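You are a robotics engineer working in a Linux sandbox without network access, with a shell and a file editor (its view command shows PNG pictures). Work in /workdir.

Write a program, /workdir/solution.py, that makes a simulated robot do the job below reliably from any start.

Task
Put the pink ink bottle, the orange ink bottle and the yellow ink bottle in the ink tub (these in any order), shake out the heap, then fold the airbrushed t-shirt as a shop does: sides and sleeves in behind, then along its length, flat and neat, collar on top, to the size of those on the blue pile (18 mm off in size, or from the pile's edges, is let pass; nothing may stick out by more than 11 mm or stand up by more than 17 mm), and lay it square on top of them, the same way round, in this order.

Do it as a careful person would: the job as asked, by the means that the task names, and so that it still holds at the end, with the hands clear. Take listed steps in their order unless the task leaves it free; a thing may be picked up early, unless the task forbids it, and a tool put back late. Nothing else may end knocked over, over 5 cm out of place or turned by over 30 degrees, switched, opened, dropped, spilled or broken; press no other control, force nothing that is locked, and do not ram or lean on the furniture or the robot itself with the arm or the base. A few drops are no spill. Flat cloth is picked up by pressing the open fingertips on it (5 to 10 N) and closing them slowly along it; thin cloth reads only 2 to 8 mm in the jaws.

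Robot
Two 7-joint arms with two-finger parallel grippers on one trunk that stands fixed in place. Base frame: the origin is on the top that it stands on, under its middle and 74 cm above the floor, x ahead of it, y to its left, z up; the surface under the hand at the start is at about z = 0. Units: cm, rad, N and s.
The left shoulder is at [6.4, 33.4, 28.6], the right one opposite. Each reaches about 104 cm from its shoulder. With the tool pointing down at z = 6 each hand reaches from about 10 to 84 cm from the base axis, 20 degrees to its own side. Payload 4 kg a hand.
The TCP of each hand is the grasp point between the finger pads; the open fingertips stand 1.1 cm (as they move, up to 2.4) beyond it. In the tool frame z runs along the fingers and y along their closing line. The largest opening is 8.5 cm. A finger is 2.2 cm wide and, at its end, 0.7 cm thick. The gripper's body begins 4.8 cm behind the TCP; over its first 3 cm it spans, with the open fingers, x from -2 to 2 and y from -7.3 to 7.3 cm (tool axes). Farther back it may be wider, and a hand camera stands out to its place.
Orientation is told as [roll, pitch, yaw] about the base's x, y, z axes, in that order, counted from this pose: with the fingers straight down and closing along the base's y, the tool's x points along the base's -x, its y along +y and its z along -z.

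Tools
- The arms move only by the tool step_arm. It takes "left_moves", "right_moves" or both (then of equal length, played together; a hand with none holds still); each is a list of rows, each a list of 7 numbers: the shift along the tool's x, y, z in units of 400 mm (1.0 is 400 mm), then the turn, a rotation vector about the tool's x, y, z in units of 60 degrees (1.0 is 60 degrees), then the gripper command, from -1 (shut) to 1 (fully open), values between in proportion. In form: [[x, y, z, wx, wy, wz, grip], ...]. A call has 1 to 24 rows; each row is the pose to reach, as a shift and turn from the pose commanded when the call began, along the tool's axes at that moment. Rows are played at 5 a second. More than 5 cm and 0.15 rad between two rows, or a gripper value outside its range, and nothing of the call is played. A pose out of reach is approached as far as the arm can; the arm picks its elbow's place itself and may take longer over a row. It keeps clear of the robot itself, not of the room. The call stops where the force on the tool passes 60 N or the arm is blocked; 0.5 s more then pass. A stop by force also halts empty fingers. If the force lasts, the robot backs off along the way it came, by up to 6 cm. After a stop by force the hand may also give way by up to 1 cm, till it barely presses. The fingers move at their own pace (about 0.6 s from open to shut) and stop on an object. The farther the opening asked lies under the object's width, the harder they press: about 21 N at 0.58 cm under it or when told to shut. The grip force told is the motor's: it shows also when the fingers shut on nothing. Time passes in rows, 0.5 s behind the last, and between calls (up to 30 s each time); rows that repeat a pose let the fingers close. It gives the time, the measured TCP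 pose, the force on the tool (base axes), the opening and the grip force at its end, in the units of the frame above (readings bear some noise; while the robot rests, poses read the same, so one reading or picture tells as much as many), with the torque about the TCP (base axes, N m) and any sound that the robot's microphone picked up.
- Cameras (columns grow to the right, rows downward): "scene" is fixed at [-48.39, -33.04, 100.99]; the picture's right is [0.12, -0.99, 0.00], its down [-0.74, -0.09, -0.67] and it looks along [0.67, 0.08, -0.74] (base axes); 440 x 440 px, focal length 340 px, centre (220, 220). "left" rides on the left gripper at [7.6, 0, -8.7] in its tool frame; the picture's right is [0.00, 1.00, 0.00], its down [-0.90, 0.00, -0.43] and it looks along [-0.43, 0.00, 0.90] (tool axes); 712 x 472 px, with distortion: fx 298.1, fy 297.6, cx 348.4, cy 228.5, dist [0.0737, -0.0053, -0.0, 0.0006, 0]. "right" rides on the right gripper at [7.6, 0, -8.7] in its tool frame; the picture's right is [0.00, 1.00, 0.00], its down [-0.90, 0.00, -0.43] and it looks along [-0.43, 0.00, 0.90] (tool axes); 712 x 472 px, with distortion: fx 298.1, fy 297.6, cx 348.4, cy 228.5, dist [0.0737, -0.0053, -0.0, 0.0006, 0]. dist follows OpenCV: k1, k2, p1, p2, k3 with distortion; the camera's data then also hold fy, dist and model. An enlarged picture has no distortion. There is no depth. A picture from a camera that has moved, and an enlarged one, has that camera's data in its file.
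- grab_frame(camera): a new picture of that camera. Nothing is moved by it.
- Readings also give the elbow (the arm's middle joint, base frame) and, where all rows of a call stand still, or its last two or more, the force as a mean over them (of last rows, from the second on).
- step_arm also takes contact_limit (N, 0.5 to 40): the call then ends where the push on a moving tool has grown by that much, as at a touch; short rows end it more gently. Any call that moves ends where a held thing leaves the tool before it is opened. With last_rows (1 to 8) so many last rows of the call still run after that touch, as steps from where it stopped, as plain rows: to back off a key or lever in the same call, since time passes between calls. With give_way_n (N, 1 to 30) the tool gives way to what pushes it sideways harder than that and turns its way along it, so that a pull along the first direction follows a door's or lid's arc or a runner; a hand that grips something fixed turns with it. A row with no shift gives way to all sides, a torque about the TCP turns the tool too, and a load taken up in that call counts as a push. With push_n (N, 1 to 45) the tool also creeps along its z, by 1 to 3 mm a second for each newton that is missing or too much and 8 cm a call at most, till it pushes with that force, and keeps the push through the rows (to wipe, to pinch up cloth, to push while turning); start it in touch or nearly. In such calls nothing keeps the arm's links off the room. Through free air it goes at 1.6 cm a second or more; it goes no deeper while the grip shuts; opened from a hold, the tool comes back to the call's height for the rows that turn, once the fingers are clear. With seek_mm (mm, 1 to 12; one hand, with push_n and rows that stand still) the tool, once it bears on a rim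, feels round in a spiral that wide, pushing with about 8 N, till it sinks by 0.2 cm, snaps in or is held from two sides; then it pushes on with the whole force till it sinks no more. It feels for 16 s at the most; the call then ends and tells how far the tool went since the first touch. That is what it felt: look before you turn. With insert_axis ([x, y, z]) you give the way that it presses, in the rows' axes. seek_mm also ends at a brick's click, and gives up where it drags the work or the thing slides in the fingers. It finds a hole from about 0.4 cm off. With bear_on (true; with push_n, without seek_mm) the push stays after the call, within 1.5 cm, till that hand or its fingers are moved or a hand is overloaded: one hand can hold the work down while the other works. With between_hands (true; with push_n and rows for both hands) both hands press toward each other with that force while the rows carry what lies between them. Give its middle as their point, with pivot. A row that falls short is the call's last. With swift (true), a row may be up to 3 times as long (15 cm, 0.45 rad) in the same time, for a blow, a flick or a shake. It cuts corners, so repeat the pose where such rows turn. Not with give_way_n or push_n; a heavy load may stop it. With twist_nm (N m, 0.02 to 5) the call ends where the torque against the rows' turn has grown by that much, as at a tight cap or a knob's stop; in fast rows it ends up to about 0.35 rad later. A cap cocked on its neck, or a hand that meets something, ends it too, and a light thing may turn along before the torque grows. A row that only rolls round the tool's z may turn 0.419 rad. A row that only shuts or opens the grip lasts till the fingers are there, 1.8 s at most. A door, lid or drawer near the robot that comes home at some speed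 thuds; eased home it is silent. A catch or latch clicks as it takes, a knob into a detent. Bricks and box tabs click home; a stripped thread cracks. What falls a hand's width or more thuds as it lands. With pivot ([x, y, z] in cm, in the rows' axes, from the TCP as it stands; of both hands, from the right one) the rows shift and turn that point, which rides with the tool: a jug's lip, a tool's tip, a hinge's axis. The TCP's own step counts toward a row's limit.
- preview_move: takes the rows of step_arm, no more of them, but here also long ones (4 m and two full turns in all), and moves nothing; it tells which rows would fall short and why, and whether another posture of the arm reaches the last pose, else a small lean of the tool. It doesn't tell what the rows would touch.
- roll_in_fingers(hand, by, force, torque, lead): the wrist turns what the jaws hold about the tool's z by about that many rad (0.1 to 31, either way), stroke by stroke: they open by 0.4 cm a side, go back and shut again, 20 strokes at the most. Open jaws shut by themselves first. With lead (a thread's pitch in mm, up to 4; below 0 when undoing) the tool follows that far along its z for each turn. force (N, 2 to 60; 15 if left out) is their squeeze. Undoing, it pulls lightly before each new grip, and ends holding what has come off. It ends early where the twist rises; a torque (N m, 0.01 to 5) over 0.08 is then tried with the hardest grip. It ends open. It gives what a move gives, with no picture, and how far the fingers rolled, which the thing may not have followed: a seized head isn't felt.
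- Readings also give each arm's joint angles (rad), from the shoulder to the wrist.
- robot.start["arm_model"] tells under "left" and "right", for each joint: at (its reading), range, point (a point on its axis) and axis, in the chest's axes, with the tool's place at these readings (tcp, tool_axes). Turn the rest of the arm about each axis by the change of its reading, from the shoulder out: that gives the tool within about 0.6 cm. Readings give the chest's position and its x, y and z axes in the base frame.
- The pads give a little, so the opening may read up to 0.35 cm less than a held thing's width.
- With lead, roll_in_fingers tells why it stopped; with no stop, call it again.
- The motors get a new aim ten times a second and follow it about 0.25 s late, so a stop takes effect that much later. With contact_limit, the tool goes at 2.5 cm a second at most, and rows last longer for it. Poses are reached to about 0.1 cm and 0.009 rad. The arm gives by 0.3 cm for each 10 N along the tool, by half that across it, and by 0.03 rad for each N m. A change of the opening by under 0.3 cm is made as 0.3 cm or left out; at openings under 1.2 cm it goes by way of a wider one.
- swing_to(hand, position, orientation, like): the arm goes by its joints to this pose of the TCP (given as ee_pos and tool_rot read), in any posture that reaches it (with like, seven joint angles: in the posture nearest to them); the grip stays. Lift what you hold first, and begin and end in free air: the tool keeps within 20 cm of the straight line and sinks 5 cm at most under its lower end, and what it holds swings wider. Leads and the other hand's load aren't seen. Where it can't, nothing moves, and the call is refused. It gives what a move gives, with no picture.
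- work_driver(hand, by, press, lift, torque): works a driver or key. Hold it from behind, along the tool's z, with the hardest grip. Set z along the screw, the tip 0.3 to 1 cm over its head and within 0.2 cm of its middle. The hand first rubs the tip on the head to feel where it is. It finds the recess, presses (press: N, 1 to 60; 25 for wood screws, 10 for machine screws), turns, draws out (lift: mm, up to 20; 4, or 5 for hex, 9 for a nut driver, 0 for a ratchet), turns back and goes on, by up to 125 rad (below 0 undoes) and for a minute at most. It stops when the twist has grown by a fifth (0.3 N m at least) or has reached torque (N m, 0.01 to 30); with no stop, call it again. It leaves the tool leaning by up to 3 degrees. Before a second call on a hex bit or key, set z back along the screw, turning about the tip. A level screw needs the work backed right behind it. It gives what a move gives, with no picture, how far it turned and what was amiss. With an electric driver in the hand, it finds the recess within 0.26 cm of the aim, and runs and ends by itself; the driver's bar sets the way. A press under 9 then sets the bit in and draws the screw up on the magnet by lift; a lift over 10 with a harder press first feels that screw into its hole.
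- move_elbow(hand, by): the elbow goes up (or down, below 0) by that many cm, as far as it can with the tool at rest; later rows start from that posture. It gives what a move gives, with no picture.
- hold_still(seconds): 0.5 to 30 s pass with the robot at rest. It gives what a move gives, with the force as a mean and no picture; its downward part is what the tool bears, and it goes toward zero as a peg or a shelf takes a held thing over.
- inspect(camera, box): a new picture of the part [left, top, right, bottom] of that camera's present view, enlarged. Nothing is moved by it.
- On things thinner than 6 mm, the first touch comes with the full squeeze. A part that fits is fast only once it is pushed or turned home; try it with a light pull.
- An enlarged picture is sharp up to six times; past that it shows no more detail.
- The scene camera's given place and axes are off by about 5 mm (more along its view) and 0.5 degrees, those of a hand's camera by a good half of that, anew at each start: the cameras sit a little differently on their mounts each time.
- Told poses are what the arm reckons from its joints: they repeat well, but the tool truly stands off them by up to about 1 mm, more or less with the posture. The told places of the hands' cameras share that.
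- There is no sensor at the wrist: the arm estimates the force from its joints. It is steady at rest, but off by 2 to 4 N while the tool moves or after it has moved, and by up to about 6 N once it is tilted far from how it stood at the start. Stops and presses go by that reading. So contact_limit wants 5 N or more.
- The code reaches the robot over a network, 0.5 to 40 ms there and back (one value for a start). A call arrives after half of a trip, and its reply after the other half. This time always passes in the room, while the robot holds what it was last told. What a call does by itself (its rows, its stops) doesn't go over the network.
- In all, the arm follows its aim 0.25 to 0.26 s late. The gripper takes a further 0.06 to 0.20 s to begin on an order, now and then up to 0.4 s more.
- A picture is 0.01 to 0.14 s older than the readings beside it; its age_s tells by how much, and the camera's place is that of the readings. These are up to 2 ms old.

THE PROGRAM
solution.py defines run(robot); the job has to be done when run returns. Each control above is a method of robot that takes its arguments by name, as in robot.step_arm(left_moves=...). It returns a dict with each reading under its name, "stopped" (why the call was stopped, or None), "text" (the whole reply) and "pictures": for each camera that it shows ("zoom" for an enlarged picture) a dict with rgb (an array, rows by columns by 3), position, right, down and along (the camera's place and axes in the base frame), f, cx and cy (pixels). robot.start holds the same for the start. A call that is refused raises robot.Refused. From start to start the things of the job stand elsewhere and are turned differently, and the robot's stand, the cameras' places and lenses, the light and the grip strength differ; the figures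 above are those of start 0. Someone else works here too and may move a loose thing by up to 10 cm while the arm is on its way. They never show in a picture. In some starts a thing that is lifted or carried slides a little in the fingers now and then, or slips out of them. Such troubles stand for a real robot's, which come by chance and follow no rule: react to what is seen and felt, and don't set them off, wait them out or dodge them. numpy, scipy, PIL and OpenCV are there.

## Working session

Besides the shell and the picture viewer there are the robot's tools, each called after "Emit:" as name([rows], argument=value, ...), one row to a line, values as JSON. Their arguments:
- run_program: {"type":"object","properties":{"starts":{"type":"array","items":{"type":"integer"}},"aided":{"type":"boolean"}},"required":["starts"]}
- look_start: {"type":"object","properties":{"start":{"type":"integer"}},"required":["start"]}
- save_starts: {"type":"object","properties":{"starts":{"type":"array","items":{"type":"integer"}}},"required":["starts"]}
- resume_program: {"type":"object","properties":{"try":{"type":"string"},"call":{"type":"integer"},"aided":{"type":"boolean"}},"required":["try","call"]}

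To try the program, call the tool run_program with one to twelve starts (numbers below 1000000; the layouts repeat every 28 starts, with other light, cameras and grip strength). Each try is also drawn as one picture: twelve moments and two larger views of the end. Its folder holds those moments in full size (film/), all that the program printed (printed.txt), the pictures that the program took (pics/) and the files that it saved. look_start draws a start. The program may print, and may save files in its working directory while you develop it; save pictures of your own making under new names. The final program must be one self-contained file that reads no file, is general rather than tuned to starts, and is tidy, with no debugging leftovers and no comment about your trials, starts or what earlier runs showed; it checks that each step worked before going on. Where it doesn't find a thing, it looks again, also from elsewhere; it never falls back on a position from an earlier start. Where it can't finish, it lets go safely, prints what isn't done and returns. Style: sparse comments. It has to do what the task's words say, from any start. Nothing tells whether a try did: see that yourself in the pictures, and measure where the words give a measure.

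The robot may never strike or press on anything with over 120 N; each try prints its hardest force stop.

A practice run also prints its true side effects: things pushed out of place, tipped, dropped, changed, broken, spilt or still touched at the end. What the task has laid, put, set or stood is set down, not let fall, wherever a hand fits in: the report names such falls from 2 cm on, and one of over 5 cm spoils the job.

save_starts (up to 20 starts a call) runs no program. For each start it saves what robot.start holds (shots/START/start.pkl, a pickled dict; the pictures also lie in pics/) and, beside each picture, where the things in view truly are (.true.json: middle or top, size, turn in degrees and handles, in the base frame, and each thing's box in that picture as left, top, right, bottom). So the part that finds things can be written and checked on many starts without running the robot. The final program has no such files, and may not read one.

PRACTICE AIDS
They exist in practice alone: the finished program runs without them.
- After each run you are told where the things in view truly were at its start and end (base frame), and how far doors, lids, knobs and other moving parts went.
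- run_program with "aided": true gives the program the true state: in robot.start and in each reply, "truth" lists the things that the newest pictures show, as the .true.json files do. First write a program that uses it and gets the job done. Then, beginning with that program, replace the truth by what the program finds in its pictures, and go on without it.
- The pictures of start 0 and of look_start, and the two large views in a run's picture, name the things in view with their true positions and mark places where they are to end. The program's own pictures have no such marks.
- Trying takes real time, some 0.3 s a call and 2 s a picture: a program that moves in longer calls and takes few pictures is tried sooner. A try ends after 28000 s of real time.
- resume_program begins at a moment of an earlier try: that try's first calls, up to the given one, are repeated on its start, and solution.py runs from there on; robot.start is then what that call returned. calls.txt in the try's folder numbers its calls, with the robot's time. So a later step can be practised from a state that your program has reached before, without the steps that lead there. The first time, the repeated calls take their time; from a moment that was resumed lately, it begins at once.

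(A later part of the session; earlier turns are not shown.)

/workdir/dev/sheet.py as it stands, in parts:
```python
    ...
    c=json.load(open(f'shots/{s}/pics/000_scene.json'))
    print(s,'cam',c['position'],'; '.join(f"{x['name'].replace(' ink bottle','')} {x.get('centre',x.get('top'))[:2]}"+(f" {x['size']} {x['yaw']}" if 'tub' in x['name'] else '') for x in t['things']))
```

View /workdir/dev/sheet0.png

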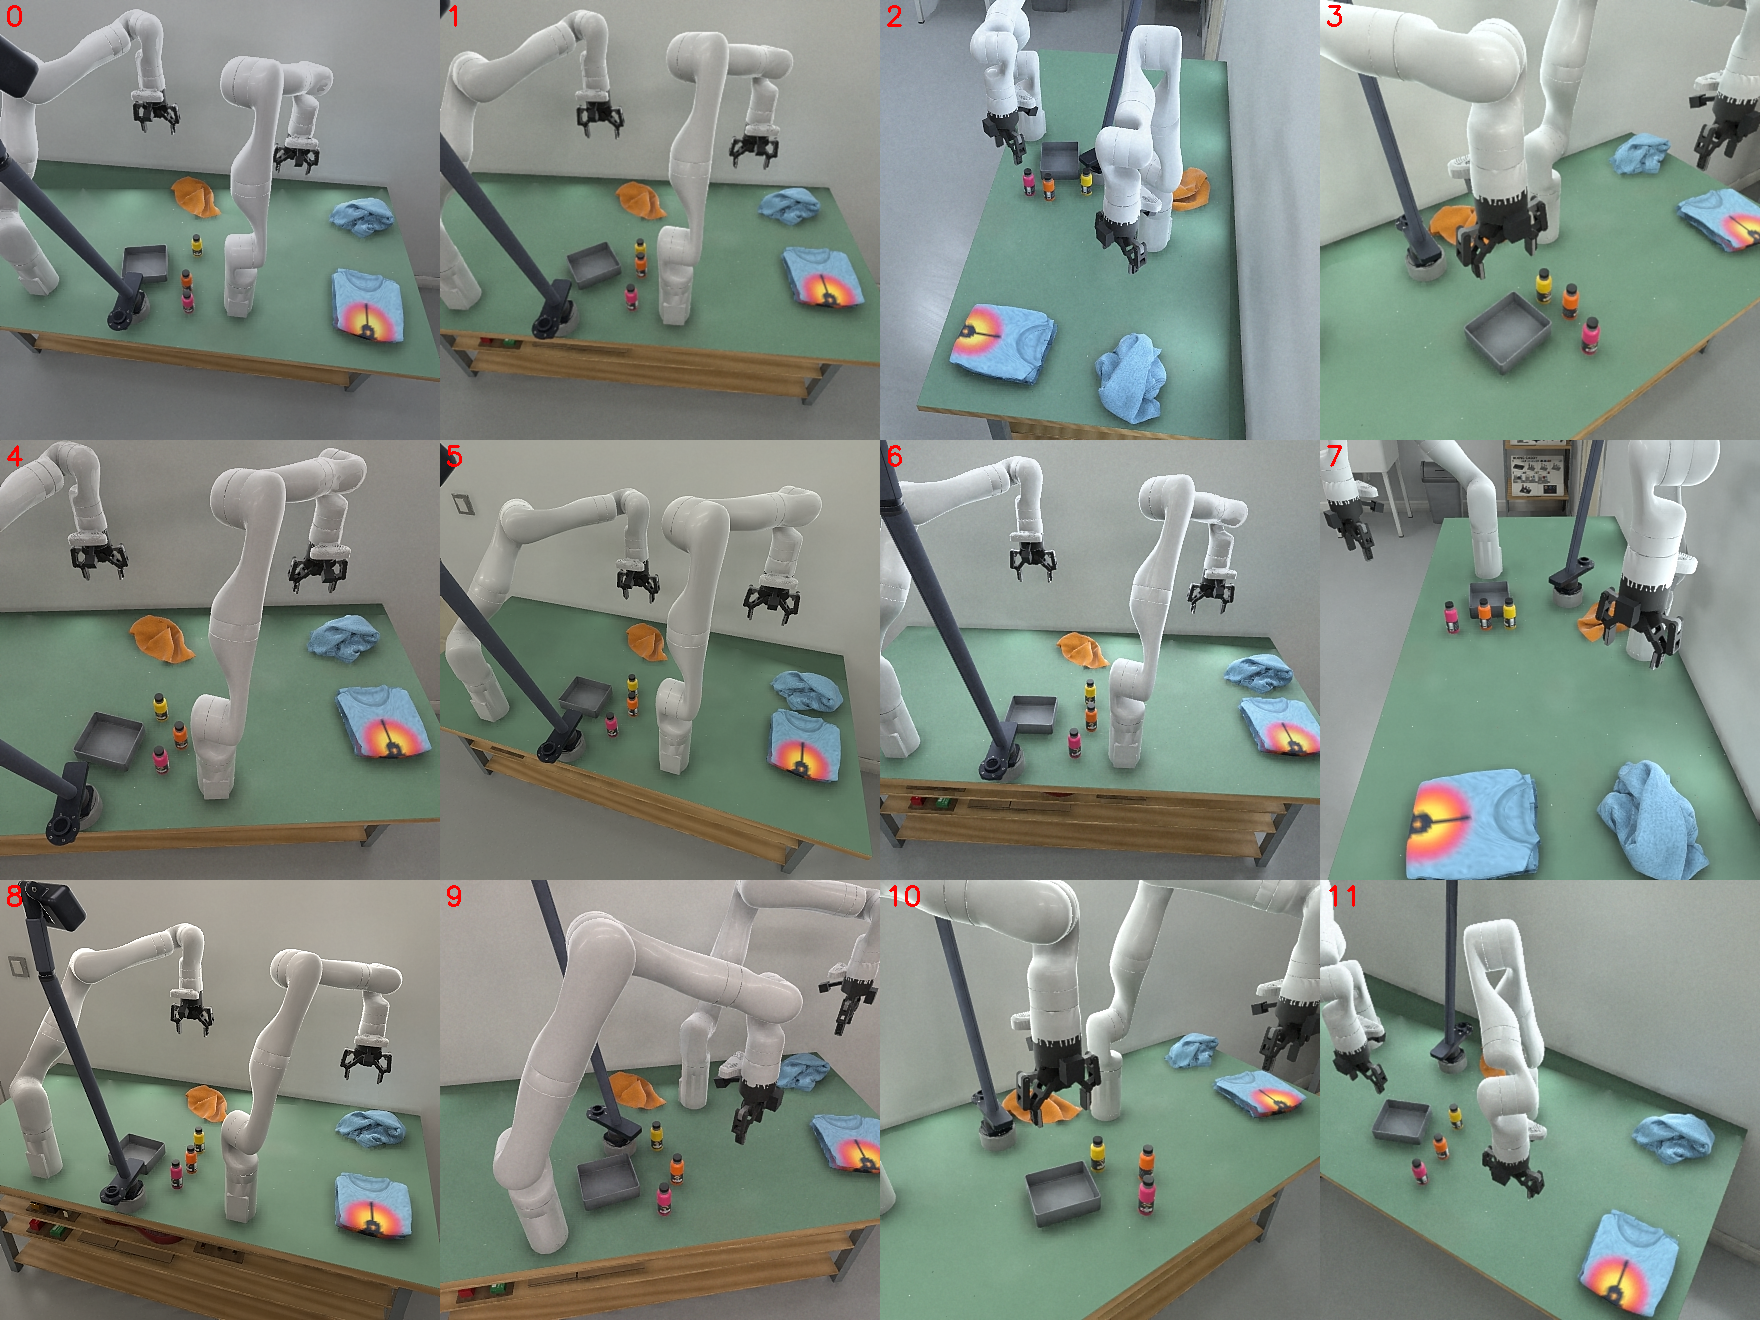

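View /workdir/dev/sheet1.png

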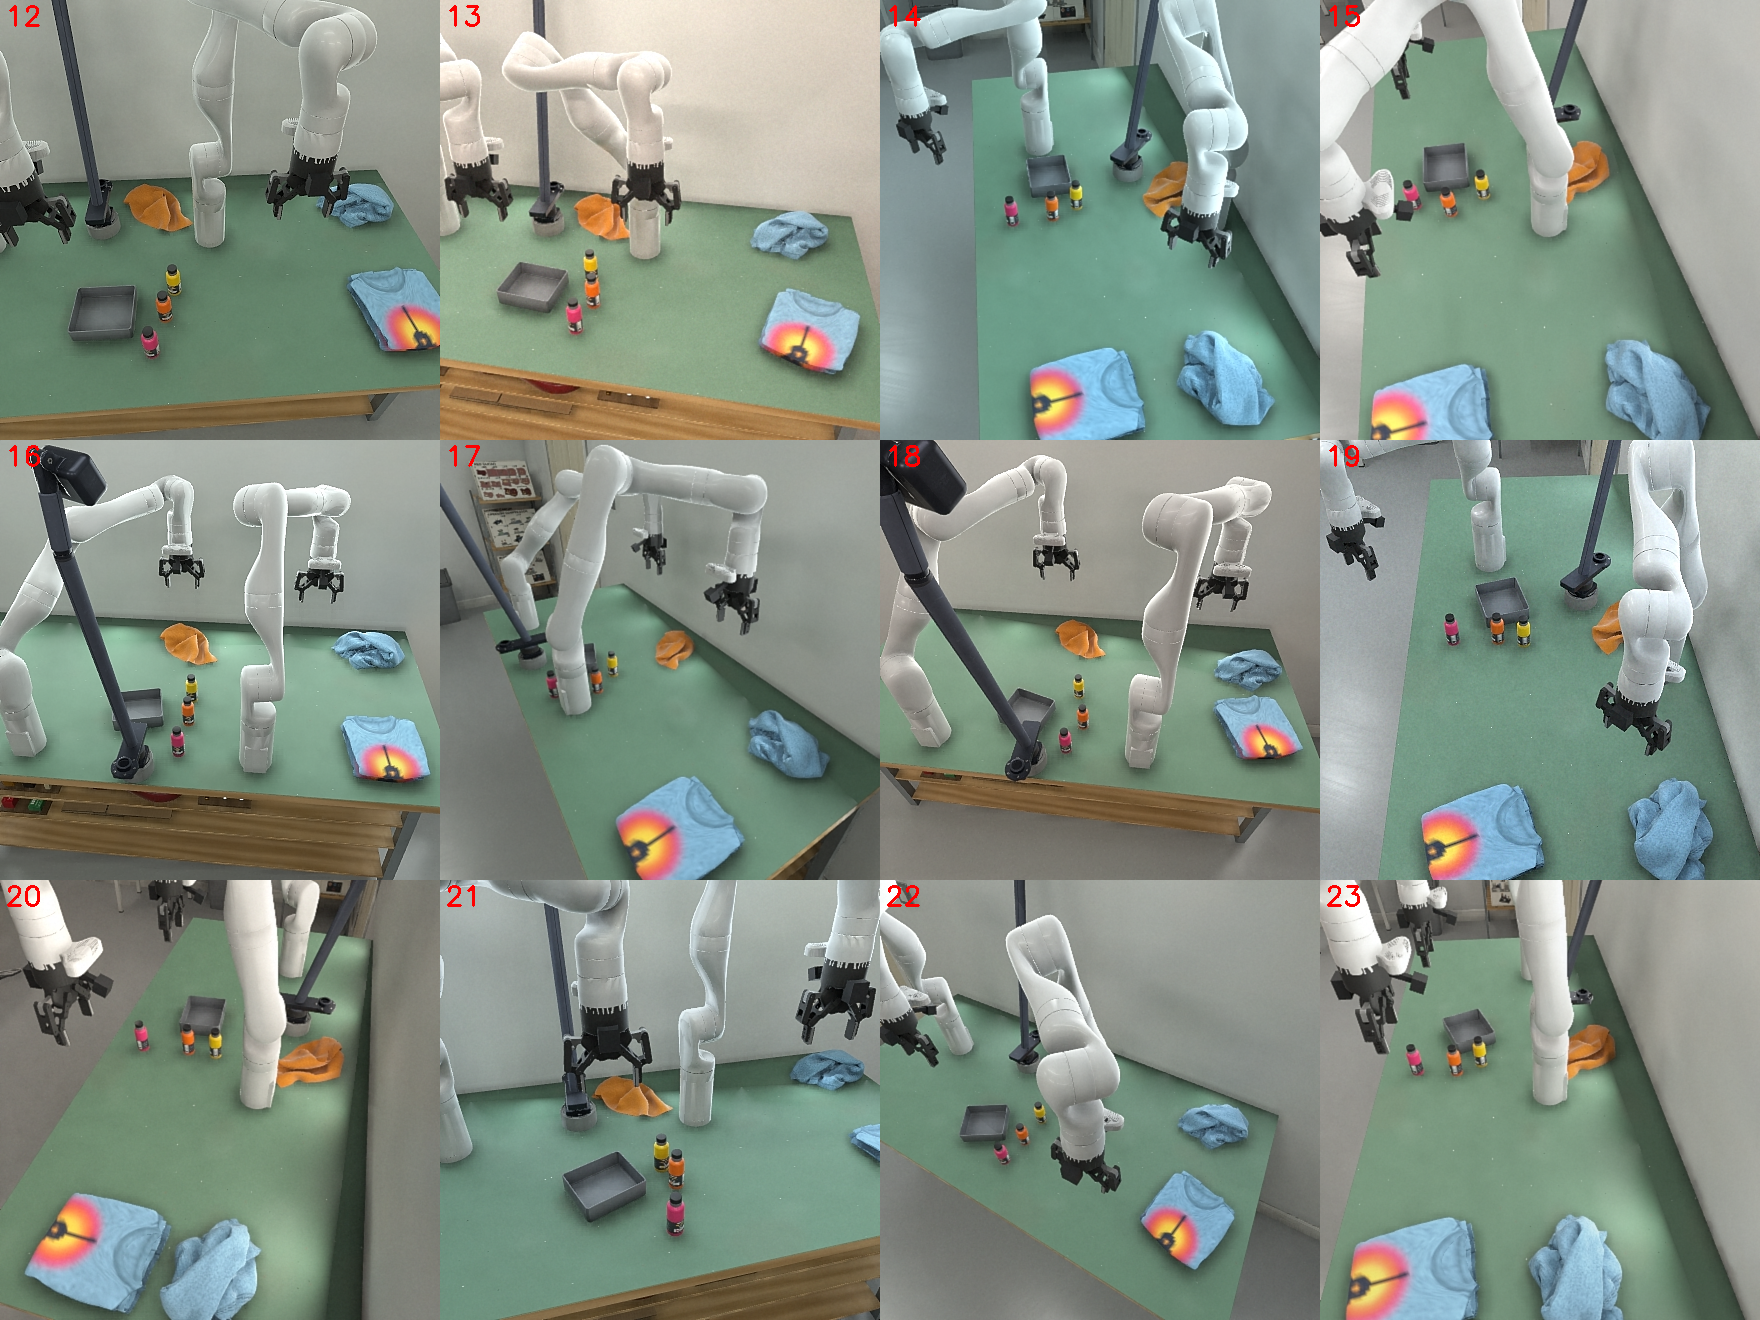

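```bash
cd /workdir; cat > dev/tr.py <<'E'
import json,pickle,numpy as np
for s in range(28):
    th={}
    for c in ['scene','left','right']:
        t=json.load(open(f'shots/{s}/pics/000_{c}.true.json'))
        for x in t['things']:
            th[(x['name'],tuple(x.get('centre',x.get('top'))))]=x
    st=pickle.load(open(f'shots/{s}/start.pkl','rb'))
    print(s,'L',st['left_ee_pos'],st['left_tool_rot'],'R',st['right_ee_pos'],st['right_tool_rot'])
    for k,x in th.items():
        if s in (1,2,3,5,7) and ('shirt' in k[0]):
            x.pop('box',None); print('    ',x)
        elif 'folded' in k[0]: print('      ',x['centre'],x.get('size'),x.get('yaw'))
E
python3 dev/tr.py
```

```text
0 L [45.96, -2.01, 37.19] [0.0, -0.002, 0.0] R [41.4, -46.87, 28.28] [0.0, 0.0, 0.002]
1 L [45.46, -6.94, 37.2] [-0.002, 0.0, 0.0] R [42.02, -54.79, 30.27] [0.0, 0.0, 0.0]
     {'name': 'airbrushed t-shirt', 'centre': [58.0, -77.7, 3.2], 'corners': [[47.8, -75.5, 0.2], [53.7, -87.3, 3.4], [67.4, -84.5, 1.4], [57.1, -64.3, 0.6]], 'top_z': 8.6, 'own_corners': [[62.6, -81.8, 0.2], [57.8, -75.9, 0.1], [58.4, -66.4, 0.8], [64.4, -73.8, 1.3]], 'lies_open': 0.19, 'neck': [58.5, -65.5, 0.4]}
     {'name': 'folded t-shirt', 'centre': [21.9, -79.9, 3.1], 'size': [21.5, 24.4, 2.1], 'yaw': -89.0, 'tilt': 0, 'foot_top_z': [2.1, 4.1]}
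     {'name': 'folded t-shirt', 'centre': [22.8, -79.5, 1.0], 'size': [21.5, 24.4, 2.1], 'yaw': -92.0, 'tilt': 0, 'foot_top_z': [-0.2, 2.2]}
2 L [37.96, 54.36, 36.79] [0.0, 0.002, 0.002] R [36.94, 7.05, 34.61] [0.0, 0.0, 0.0]
     {'name': 'airbrushed t-shirt', 'centre': [41.5, 64.9, 3.2], 'corners': [[44.9, 55.2, 0.2], [52.0, 66.2, 3.3], [42.5, 76.6, 1.4], [30.5, 57.3, 0.6]], 'top_z': 8.6, 'own_corners': [[42.7, 71.0, 0.2], [40.1, 63.9, 0.1], [31.7, 59.5, 0.8], [34.8, 68.4, 1.3]], 'lies_open': 0.19, 'neck': [30.9, 59.1, 0.4]}
     {'name': 'folded t-shirt', 'centre': [61.4, 36.4, 3.1], 'size': [21.5, 24.4, 2.1], 'yaw': 40.0, 'tilt': 0, 'foot_top_z': [2.1, 4.1]}
3 L [37.32, 56.28, 33.35] [0.0, -0.002, -0.002] R [37.45, 3.87, 32.82] [0.0, 0.0, 0.0]
     {'name': 'airbrushed t-shirt', 'centre': [-7.6, 85.6, 3.2], 'corners': [[2.5, 83.2, 0.2], [-3.0, 95.1, 3.4], [-16.8, 92.8, 1.4], [-7.2, 72.3, 0.6]], 'top_z': 8.6, 'own_corners': [[-12.0, 89.9, 0.2], [-7.5, 83.9, 0.1], [-8.4, 74.4, 0.8], [-14.2, 81.9, 1.3]], 'lies_open': 0.19, 'neck': [-8.5, 73.5, 0.4]}
     {'name': 'folded t-shirt', 'centre': [33.0, 81.1, 3.1], 'size': [21.5, 24.4, 2.1], 'yaw': 83.0, 'tilt': 0, 'foot_top_z': [2.1, 4.1]}
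     {'name': 'folded t-shirt', 'centre': [32.1, 81.4, 1.0], 'size': [21.5, 24.4, 2.1], 'yaw': 81.0, 'tilt': 0, 'foot_top_z': [-0.2, 2.2]}
4 L [54.23, -3.47, 29.93] [0.0, 0.0, 0.0] R [44.83, -60.46, 31.08] [0.0, 0.0, 0.0]
       [21.6, -80.4, 3.1] [21.5, 24.4, 2.1] -88.0
       [22.6, -79.8, 1.0] [21.5, 24.4, 2.1] -90.0
5 L [45.15, -8.59, 31.0] [0.0, 0.0, 0.0] R [36.32, -51.62, 36.91] [0.0, 0.002, 0.0]
     {'name': 'airbrushed t-shirt', 'centre': [46.7, -73.3, 3.2], 'corners': [[38.1, -67.6, 0.2], [39.1, -80.7, 3.4], [52.9, -83.2, 1.4], [50.8, -60.6, 0.6]], 'top_z': 8.6, 'own_corners': [[49.4, -78.9, 0.2], [47.1, -71.7, 0.1], [51.3, -63.1, 0.8], [54.1, -72.1, 1.3]], 'lies_open': 0.19, 'neck': [51.7, -62.3, 0.4]}
     {'name': 'folded t-shirt', 'centre': [22.5, -71.0, 3.1], 'size': [21.5, 24.4, 2.1], 'yaw': -93.0, 'tilt': 0, 'foot_top_z': [2.1, 4.1]}
     {'name': 'folded t-shirt', 'centre': [23.4, -71.0, 1.0], 'size': [21.5, 24.4, 2.1], 'yaw': -96.0, 'tilt': 0, 'foot_top_z': [-0.2, 2.2]}
6 L [45.9, -2.53, 37.14] [0.0, -0.001, 0.0] R [45.69, -59.8, 27.57] [0.0, 0.001, 0.002]
       [19.1, -82.6, 3.1] [21.5, 24.4, 2.1] -88.0
       [20.0, -82.0, 1.0] [21.5, 24.4, 2.1] -90.0
7 L [42.49, 47.33, 31.0] [0.002, 0.0, 0.0] R [49.87, -33.49, 24.41] [0.0, 0.0, 0.0]
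     {'name': 'airbrushed t-shirt', 'centre': [50.0, 62.1, 3.2], 'corners': [[54.1, 52.6, 0.2], [60.3, 64.2, 3.4], [50.1, 73.7, 1.4], [39.6, 53.6, 0.6]], 'top_z': 8.6, 'own_corners': [[50.7, 68.2, 0.2], [48.7, 60.9, 0.1], [40.6, 55.9, 0.8], [43.1, 65.0, 1.3]], 'lies_open': 0.19, 'neck': [39.8, 55.4, 0.4]}
     {'name': 'folded t-shirt', 'centre': [73.5, 37.8, 3.1], 'size': [21.5, 24.4, 2.1], 'yaw': 49.0, 'tilt': 0, 'foot_top_z': [2.1, 4.1]}
     {'name': 'folded t-shirt', 'centre': [72.1, 38.1, 1.0], 'size': [21.5, 24.4, 2.1], 'yaw': 47.0, 'tilt': 0, 'foot_top_z': [-0.2, 2.2]}
8 L [45.68, -5.23, 37.14] [0.0, 0.0, 0.0] R [42.21, -62.29, 29.94] [0.0, 0.0, 0.002]
       [17.4, -69.9, 3.1] [21.5, 24.4, 2.1] -87.0
       [18.4, -69.3, 1.0] [21.5, 24.4, 2.1] -90.0
9 L [43.06, 54.19, 31.71] [0.0, 0.0, 0.0] R [37.27, 5.27, 24.15] [0.0, 0.0, 0.0]
       [57.9, 42.5, 3.1] [21.5, 24.4, 2.1] 34.0
       [57.4, 43.4, 1.0] [21.5, 24.4, 2.1] 31.0
10 L [46.1, 52.3, 29.54] [0.002, -0.002, 0.0] R [37.6, 1.5, 31.04] [0.0, 0.0, 0.0]
       [27.2, 80.1, 3.1] [21.5, 24.4, 2.1] 79.0
       [26.2, 80.5, 1.0] [21.5, 24.4, 2.1] 76.0
11 L [42.25, 53.01, 26.44] [0.0, 0.002, -0.003] R [37.29, 4.84, 28.68] [0.0, 0.0, 0.0]
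       [34.8, 82.2, 3.1] [21.5, 24.4, 2.1] 94.0
       [33.7, 81.6, 1.0] [21.5, 24.4, 2.1] 91.0
12 L [35.36, 49.44, 36.74] [0.0, 0.0, 0.0] R [37.63, 0.45, 35.46] [0.002, 0.0, -0.001]
13 L [37.08, 39.77, 33.15] [0.002, -0.002, -0.002] R [37.57, 1.88, 30.0] [0.002, 0.0, 0.0]
14 L [45.14, 43.57, 28.74] [0.0, 0.0, 0.002] R [49.92, -33.46, 24.45] [0.0, -0.002, 0.002]
       [73.4, 35.6, 3.1] [21.5, 24.4, 2.1] 49.0
       [72.1, 35.9, 1.0] [21.5, 24.4, 2.1] 47.0
15 L [43.52, 53.45, 29.85] [0.0, 0.0, -0.001] R [37.53, 1.91, 28.4] [0.0, 0.0, 0.0]
       [40.2, 79.0, 3.1] [21.5, 24.4, 2.1] 92.0
       [39.3, 78.5, 1.0] [21.5, 24.4, 2.1] 90.0
16 L [53.99, -6.25, 28.21] [-0.002, 0.0, 0.0] R [47.72, -49.45, 28.66] [0.0, -0.002, 0.002]
17 L [54.3, -1.9, 28.83] [0.0, 0.0, 0.0] R [43.01, -61.52, 32.81] [0.0, 0.0, 0.0]
18 L [45.91, -2.39, 37.2] [-0.002, -0.001, -0.003] R [35.6, -51.59, 36.31] [0.0, -0.001, 0.002]
       [19.4, -70.1, 3.1] [21.5, 24.4, 2.1] -76.0
       [20.4, -68.8, 1.0] [21.5, 24.4, 2.1] -79.0
19 L [48.67, 49.17, 29.09] [0.0, 0.0, 0.0] R [49.9, -33.52, 24.47] [0.0, -0.002, 0.0]
       [73.9, 33.0, 3.1] [21.5, 24.4, 2.1] 62.0
       [72.3, 32.7, 1.0] [21.5, 24.4, 2.1] 60.0
20 L [38.72, 55.78, 36.57] [0.0, 0.0, 0.0] R [37.21, 5.33, 30.77] [0.0, 0.0, 0.0]
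       [29.0, 83.7, 3.1] [21.5, 24.4, 2.1] 89.0
21 L [34.61, 49.93, 36.25] [0.0, 0.0, 0.0] R [37.08, 6.29, 33.04] [0.0, 0.0, 0.0]
22 L [44.98, 55.9, 34.55] [0.002, -0.003, 0.0] R [37.64, 0.53, 37.04] [0.0, 0.0, 0.0]
       [29.1, 80.0, 3.1] [21.5, 24.4, 2.1] 76.0
       [28.1, 80.1, 1.0] [21.5, 24.4, 2.1] 73.0
23 L [38.58, 49.41, 36.43] [0.0, 0.0, -0.002] R [37.27, 4.86, 28.85] [0.0, 0.0, 0.0]
24 L [46.23, 49.71, 28.41] [0.002, -0.002, 0.002] R [49.94, -33.55, 28.45] [0.0, -0.002, 0.0]
       [66.2, 34.1, 3.1] [21.5, 24.4, 2.1] 56.0
       [64.5, 34.0, 1.0] [21.5, 24.4, 2.1] 54.0
25 L [38.22, 56.99, 36.82] [0.0, -0.002, 0.0] R [37.35, 4.39, 31.64] [0.0, 0.0, 0.0]
       [36.9, 82.4, 3.1] [21.5, 24.4, 2.1] 89.0
       [36.0, 82.2, 1.0] [21.5, 24.4, 2.1] 87.0
26 L [44.11, 48.42, 29.79] [0.0, 0.002, -0.003] R [37.71, 0.68, 31.14] [0.0, -0.001, -0.004]
       [30.2, 79.6, 3.1] [21.5, 24.4, 2.1] 76.0
       [29.2, 79.8, 1.0] [21.5, 24.4, 2.1] 74.0
27 L [46.65, 41.87, 35.91] [0.0, 0.0, 0.0] R [49.85, -33.52, 24.36] [0.0, 0.0, 0.0]
```

```bash
cd /workdir; cat > dev/u.py <<'E'
import cv2, numpy as np, json, pickle
def project(p,P):
    d=np.asarray(P,float)-np.array(p['position'])
    z=d@np.array(p['along']); z=np.where(z>1e-3,z,np.nan)
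    x=d@np.array(p['right'])/z; y=d@np.array(p['down'])/z
    if 'dist' in p and p['dist'] is not None:
        k1,k2,p1,p2,k3=p['dist']; r2=x*x+y*y
        bad=r2>3
        g=1+k1*r2+k2*r2**2+k3*r2**3
        x,y=x*g+2*p1*x*y+p2*(r2+2*x*x), y*g+p1*(r2+2*y*y)+2*p2*x*y
        x=np.where(bad,np.nan,x)
    return np.stack([p['f']*x+p['cx'],p.get('fy',p['f'])*y+p['cy']],-1)
def load(path):
    p=json.load(open(path.replace('.png','.json'))); p['rgb']=cv2.imread(path)[...,::-1].copy(); return p
def ortho(p,x0,x1,y0,y1,s,z=0):
    # image: up = +x, left = +y
    xs=x1-(np.arange(int((x1-x0)*s))+.5)/s; ys=y1-(np.arange(int((y1-y0)*s))+.5)/s
    X,Y=np.meshgrid(xs,ys,indexing='ij')
    uv=np.nan_to_num(project(p,np.stack([X,Y,np.full_like(X,z)],-1)),nan=-99).astype(np.float32)
    return cv2.remap(p['rgb'],uv[...,0],uv[...,1],cv2.INTER_LINEAR)
def grid(im,x0,x1,y0,y1,s,step=20):
    for x in range(int(np.ceil(x0/step))*step,int(x1)+1,step):
        r=int((x1-x)*s); cv2.line(im,(0,r),(im.shape[1],r),(255,255,255),1); cv2.putText(im,str(x),(0,r-2),0,.4,(255,255,0),1)
    for y in range(int(np.ceil(y0/step))*step,int(y1)+1,step):
        c=int((y1-y)*s); cv2.line(im,(c,0),(c,im.shape[0]),(255,255,255),1); cv2.putText(im,str(y),(c+2,10),0,.4,(255,255,0),1)
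    return im
E
cat > dev/maps.py <<'E'
import sys; sys.path.insert(0,'dev')
from u import *
ims=[]
for s in [0,8,13,20,2,14]:
    st=pickle.load(open(f'shots/{s}/start.pkl','rb'))
    B=(-60,110,-120,120,3)
    im=ortho(st['pictures']['scene'],*B)
    for c in ['left','right']:
        p=dict(st['pictures'][c]); p['rgb']=p['rgb'].copy(); p['rgb'][275:]=0
        o=ortho(p,*B); m=o.max(-1)>0
        im[m]=(0.5*im[m]+0.5*o[m]) if False else o[m]
    im=grid(np.ascontiguousarray(im),*B)
    for sy in (33,-33):
        cv2.circle(im,(int((120-sy)*3),int((110-6)*3)),14,(255,0,0),2)
        cv2.circle(im,(int((120-sy)*3),int((110-6)*3)),int(76*3),(255,0,0),1)
    cv2.putText(im,str(s),(5,45),0,0.9,(255,0,0),2)
    ims.append(im)
cv2.imwrite('dev/maps.png',np.vstack([np.hstack(ims[i:i+2]) for i in range(0,6,2)])[...,::-1])
E
python3 dev/maps.py
```

```text
(no output)
```

View /workdir/dev/maps.png

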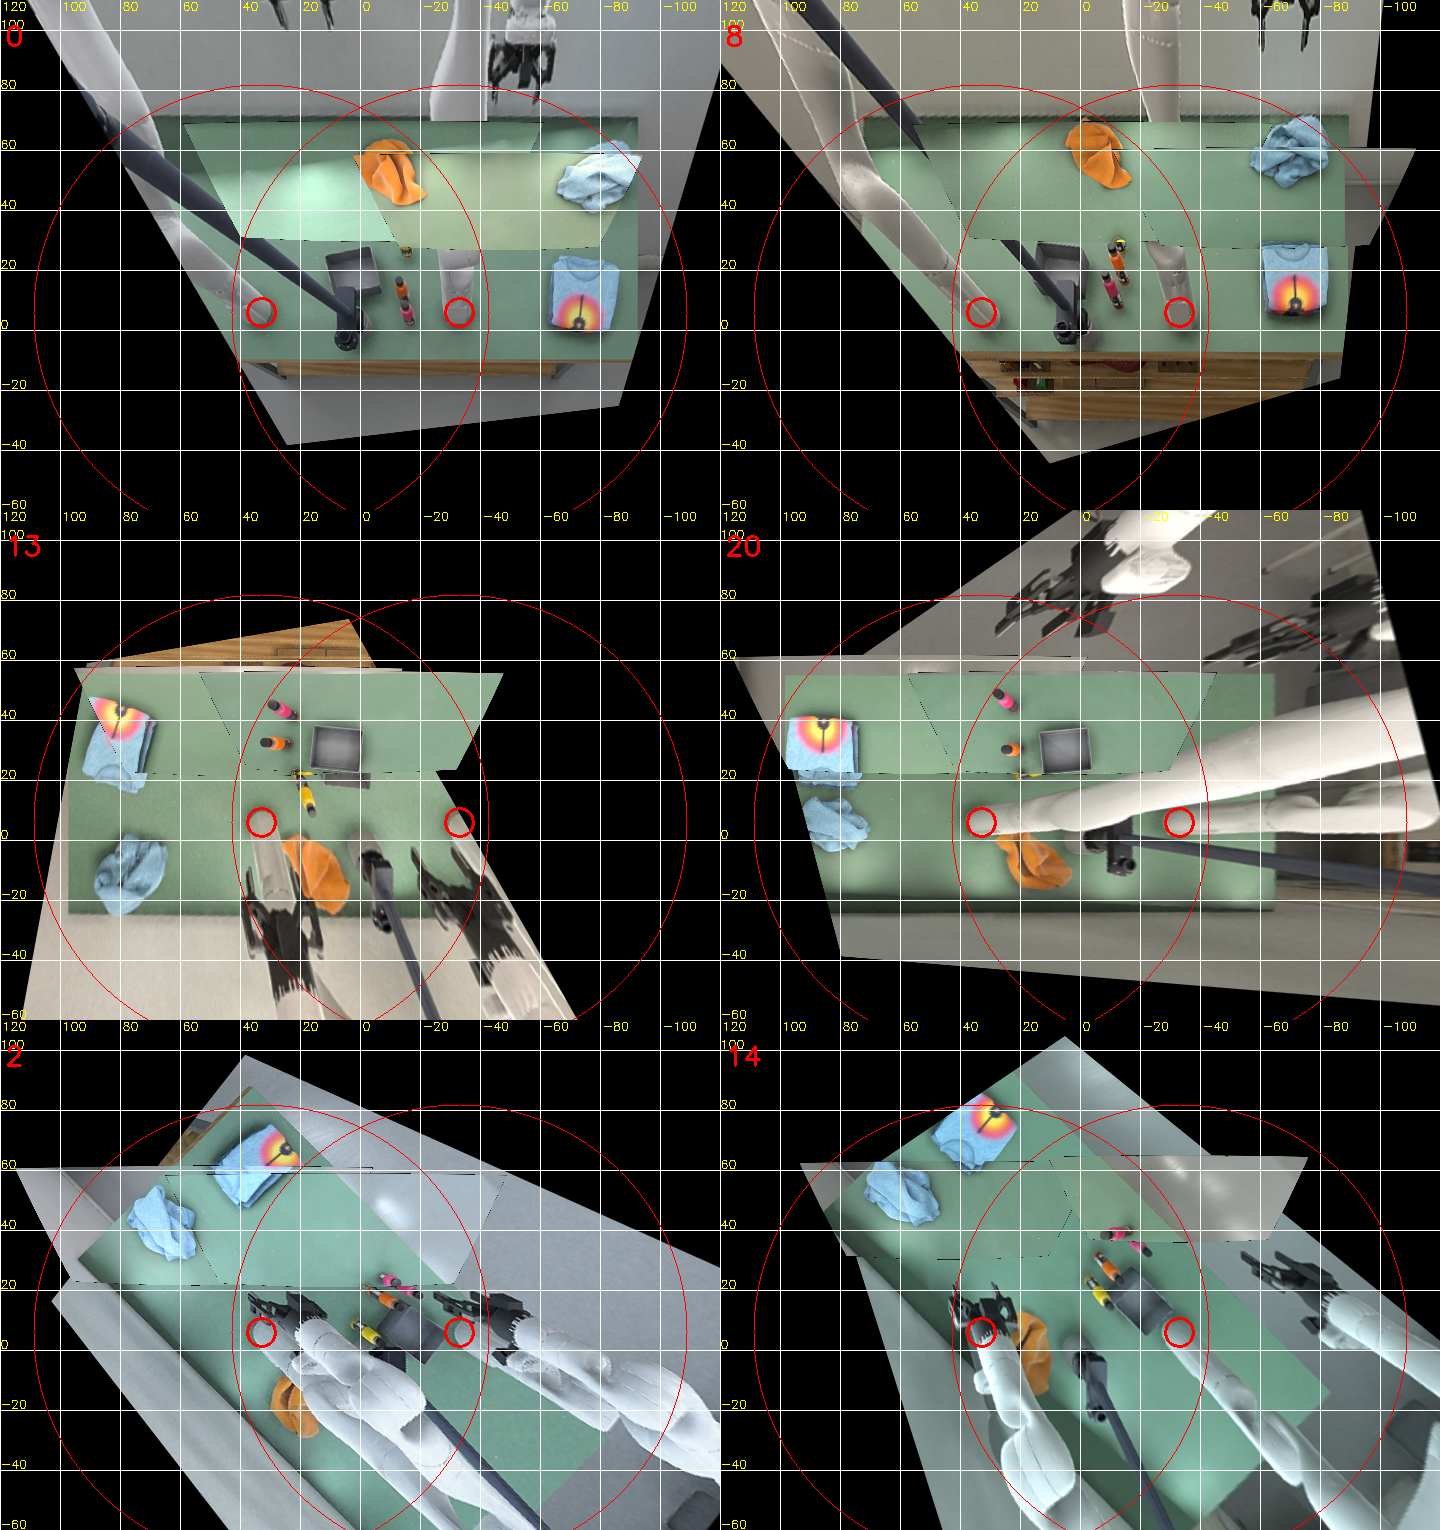

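```bash
cd /workdir; cat > dev/base0.py <<'E'
import time, pickle
import numpy as np, cv2
from scipy.spatial.transform import Rotation as Rot, Slerp
R0 = np.diag([-1., 1., -1.])
HANDS=('left','right')
def rv(v): return Rot.from_rotvec(v).as_matrix()
def rz(a): return rv([0,0,a])
def down(yaw=0., lean=0.):
    """lean>0: fingers point outward (away from the camera side)"""
    return rz(yaw) @ rv([0,-lean,0]) @ R0
CAMTILT=np.arctan2(0.4305,0.9026)
CAMOFF=np.array([7.6,0,-8.7])
def campose(c,yaw=0.,elev=0.):
    R=down(yaw,elev-CAMTILT); return np.asarray(c,float)-R@CAMOFF,R
class Bot:
    def __init__(s,robot):
        s.r=robot; s.last=robot.start; s.cmd={}; s.grip={}
        s.t0=time.time(); s.n=0
        for h in HANDS:
            s.cmd[h]=s.pose(h); s.grip[h]=1. if s.last[h+'_width']>8 else (-1. if s.last[h+'_grasp_force']>5 else s.last[h+'_width']/4.25-1)
    def pose(s,h):
        return np.array(s.last[h+'_ee_pos'],float), Rot.from_euler('xyz',s.last[h+'_tool_rot']).as_matrix()@R0
    def log(s,tag=''):
        l=s.last
        print(f"[{s.n} t={l['t']:.1f} real={time.time()-s.t0:.0f}] {tag} stop={l.get('stopped')}",*[f"| {h[0]} {l[h+'_ee_pos']} F{l[h+'_force']} w{l[h+'_width']} g{l[h+'_grasp_force']}" for h in HANDS],flush=True)
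    def take(s,out):
        s.n+=1
        s.last={**s.last,**out}; return out
    def rows(s,paths,tag='',**kw):
        n=len(next(iter(paths.values())))
        for a in range(0,n,24):
            args={}
            for h,P in paths.items():
                p0,Rr=s.cmd[h]
                args[h+'_moves']=[[*map(float,Rr.T@(p-p0)/40),*map(float,Rot.from_matrix(Rr.T@R).as_rotvec()/(np.pi/3)),float(g)] for p,R,g in P[a:a+24]]
            out=s.take(s.r.step_arm(**args,**kw))
            for h,P in paths.items():
                p,R,g=P[a:a+24][-1]; s.grip[h]=g
                m=s.pose(h)
                s.cmd[h]=m if (out['stopped'] or 'push_n' in kw or np.linalg.norm(m[0]-p)>0.8) else (np.array(p,float),R)
            s.log(tag)
            if out['stopped']: return out
        return out
    def line(s,h,p,R=None,g=None,step=4.5,n=None,start=None):
        p0,Ra=start or s.cmd[h]; R=Ra if R is None else R; g=s.grip[h] if g is None else g
        p=np.asarray(p,float); w=Rot.from_matrix(R@Ra.T).as_rotvec()
        n=n or max(1,int(np.ceil(max(np.linalg.norm(p-p0)/step,np.linalg.norm(w)/0.14))))
        return [(p0+(p-p0)*k/n,rv(w*k/n)@Ra,g) for k in range(1,n+1)]
    def go(s,h,p,R=None,g=None,step=4.5,**kw):
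        return s.rows({h:s.line(h,p,R,g,step)},'go '+h,**kw)
    def go2(s,T,step=4.5,**kw):
        n=max(len(s.line(h,*t,step=step)) for h,t in T.items())
        return s.rows({h:s.line(h,*t,n=n) for h,t in T.items()},'go2',**kw)
    def setgrip(s,h,g,n=1,**kw):
        p,R=s.cmd[h]; g0=s.grip[h]
        return s.rows({h:[(p,R,g0+(g-g0)*k/n) for k in range(1,n+1)]},'grip '+h,**kw)
    def swing(s,h,p,R,like=None):
        kw={} if like is None else {'like':[float(x) for x in like]}
        s.take(s.r.swing_to(hand=h,position=[float(x) for x in p],orientation=[float(x) for x in Rot.from_matrix(R@R0).as_euler('xyz')],**kw))
        s.cmd[h]=s.pose(h); s.log('swing '+h)
    def pic(s,c):
        out=s.take(s.r.grab_frame(camera=c)); s.log('pic '+c); return out['pictures'][c]
    def zoom(s,c,box):
        out=s.take(s.r.inspect(camera=c,box=[int(b) for b in box])); s.log('zoom '+c); return out['pictures']['zoom']
E
cat > dev/e1.py <<'E'
def run(robot):
    b=Bot(robot)
    o=b.go('right',*campose([18,-73,45]))
    print(o['text']); print(o.keys(), list(o['pictures']))
    b.pic('right')
    z=b.zoom('right',[230,110,466,346]); print({k:(v if k!='rgb' else v.shape) for k,v in z.items()})
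    b.go('right',*campose([48,-77,42]))
    b.pic('right')
    b.go('right',[49,-79,15],down(0))
    b.go('right',[49,-79,2.5],down(0),step=2.5,contact_limit=8)
    b.setgrip('right',-1)
    b.go('right',[49,-79,55],down(0),step=3)
    b.pic('scene')
    b.go('right',[45,-45,60],down(0),step=3)
    o=b.take(robot.hold_still(seconds=2)); b.log('still'); print(o['text'])
    b.pic('scene')
    z=b.zoom('scene',[220,0,440,260]); print({k:(v if k!='rgb' else v.shape) for k,v in z.items()})
    print(b.last.get('truth'))
E
cat dev/base0.py dev/e1.py > solution.py
```

```text
(no output)
```

Emit:
run_program(starts=[0], aided=true)

```text
start 0: the program ran to its end; ended at 24 s after 14 calls; force stops 0; side effects: ts tee is still touched; picture: runs/003_start0/film.png
truly, at the start (base frame, cm): pink ink bottle middle [2.4, -17.3, 5.0], turned -85.0 degrees; ink tub inside top [16.1, 0.3, 0.4], turned -78.0 degrees; orange ink bottle middle [9.7, -15.6, 5.0], turned -109.0 degrees; yellow ink bottle middle [24.4, -16.6, 5.0], turned -80.0 degrees; airbrushed t-shirt middle [49.1, -79.4, 3.2], its own corners (two of the hem, then the upper outer ends) [[53.5, -83.7, 0.2], [48.9, -77.7, 0.1], [49.9, -68.2, 0.8], [55.6, -75.8, 1.3]], the middle of its top edge [50.1, -67.3, 0.4], 19% lying open; polishing cloth middle [54.2, -10.0, 2.0], its own corners [[54.3, -11.1, 0.1], [58.7, -0.9, 0.1], [56.5, -2.0, 3.8], [45.2, -23.0, 0.1]], 29% lying open
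truly, at the end (base frame, cm): pink ink bottle middle [2.4, -17.3, 5.0], turned -85.0 degrees; ink tub inside top [16.1, 0.3, 0.4], turned -78.0 degrees; orange ink bottle middle [9.7, -15.6, 5.0], turned -109.0 degrees; yellow ink bottle middle [24.4, -16.6, 5.0], turned -80.0 degrees; airbrushed t-shirt middle [46.6, -60.7, 38.1], its own corners (two of the hem, then the upper outer ends) [[48.9, -64.3, 17.2], [51.5, -57.0, 24.9], [43.6, -57.1, 36.4], [53.7, -61.5, 29.7]], the middle of its top edge [45.3, -54.4, 37.9], 11% lying open; polishing cloth middle [54.2, -10.0, 2.0], its own corners [[54.3, -11.1, 0.1], [58.7, -0.9, 0.1], [56.5, -2.0, 3.8], [45.2, -23.0, 0.1]], 29% lying open
-2.01, 37.18] F[0.2, 0.2, -0.2] w8.53 g0.1 | r [46.65, -60.2, 48.74] F[1.4, -0.5, 1.7] w1.52 g16.6
t: 23.6
left_ee_pos: [45.96, -2.01, 37.18]
left_tool_rot: [0.0, -0.002, 0.0]
left_force: [0.2, 0.2, -0.2]
left_mean force: [0.17, 0.19, -0.04]
left_torque: [-0.08, 0.05, 0.0]
left_width: 8.53
left_grasp_force: 0.1
left_joint angles: [0.761, 0.545, 0.094, 0.913, -0.049, 1.686, 2.456]
left_elbow: [22.21, 18.29, 64.5]
right_ee_pos: [46.65, -60.2, 48.74]
right_tool_rot: [0.0, -0.005, 0.002]
right_force: [1.4, -0.5, 1.7]
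right_mean force: [1.43, -0.54, 1.64]
right_torque: [0.07, 0.3, 0.04]
right_width: 1.52
right_grasp_force: 16.6
right_joint angles: [-0.569, 0.518, 0.072, 0.569, -0.044, 2.049, -2.529]
right_elbow: [23.29, -44.71, 65.09]
chest position: [-0.01, 0.0, 28.58]
chest axes: [[1.0, 0.0, 0.0], [0.0, 1.0, 0.0], [0.0, 0.0, 1.0]]
[13 t=23.6 real=312] pic scene stop=None | l [45.96, -2.01, 37.18] F[0.2, 0.2, -0.2] w8.53 g0.1 | r [46.65, -60.2, 48.74] F[1.4, -0.5, 1.7] w1.52 g16.6
[14 t=23.6 real=314] zoom scene stop=None | l [45.96, -2.01, 37.18] F[0.2, 0.2, -0.2] w8.53 g0.1 | r [46.65, -60.2, 48.74] F[1.4, -0.5, 1.7] w1.52 g16.6
{'position': array([-48.39, -33.04, 100.99]), 'right': array([ 0.1177, -0.993 ,  0.    ]), 'down': array([-0.7353, -0.0872, -0.6721]), 'along': array([ 0.6674,  0.0791, -0.7404]), 'f': 574.8, 'cx': 67.7, 'cy': 372.3, 'age_s': 0.077, 'rgb': (440, 440, 3)}
[{'name': 'pink ink bottle', 'centre': [2.4, -17.3, 5.0], 'size': [3.6, 3.6, 9.9], 'yaw': -85.0, 'tilt': 0, 'foot_top_z': [0.0, 9.9]}, {'name': 'ink tub inside', 'top': [16.1, 0.3, 0.4], 'size': [14.0, 12.0], 'yaw': -78.0}, {'name': 'orange ink bottle', 'centre': [9.7, -15.6, 5.0], 'size': [3.6, 3.6, 9.9], 'yaw': -109.0, 'tilt': 0, 'foot_top_z': [0.0, 9.9]}, {'name': 'yellow ink bottle', 'centre': [24.4, -16.6, 5.0], 'size': [3.6, 3.6, 9.9], 'yaw': -80.0, 'tilt': 0, 'foot_top_z': [0.0, 9.9]}, {'name': 'airbrushed t-shirt', 'centre': [46.6, -60.7, 38.1], 'corners': [[38.4, -66.5, 21.2], [53.3, -66.3, 28.0], [55.0, -55.8, 38.1], [38.5, -55.3, 41.5]], 'top_z': 50.5, 'own_corners': [[48.9, -64.3, 17.2], [51.5, -57.0, 24.9], [43.6, -57.1, 36.4], [53.7, -61.5, 29.7]], 'lies_open': 0.11, 'neck': [45.3, -54.4, 37.9]}, {'name': 'polishing cloth', 'centre': [54.2, -10.0, 2.0], 'corners': [[41.9, -13.8, 1.4], [45.2, -23.0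, 0.1], [61.2, -14.0, 0.2], [56.6, 0.4, 0.6]], 'top_z': 5.3, 'own_corners': [[54.3, -11.1, 0.1], [58.7, -0.9, 0.1], [56.5, -2.0, 3.8], [45.2, -23.0, 0.1]], 'lies_open': 0.29}]
```

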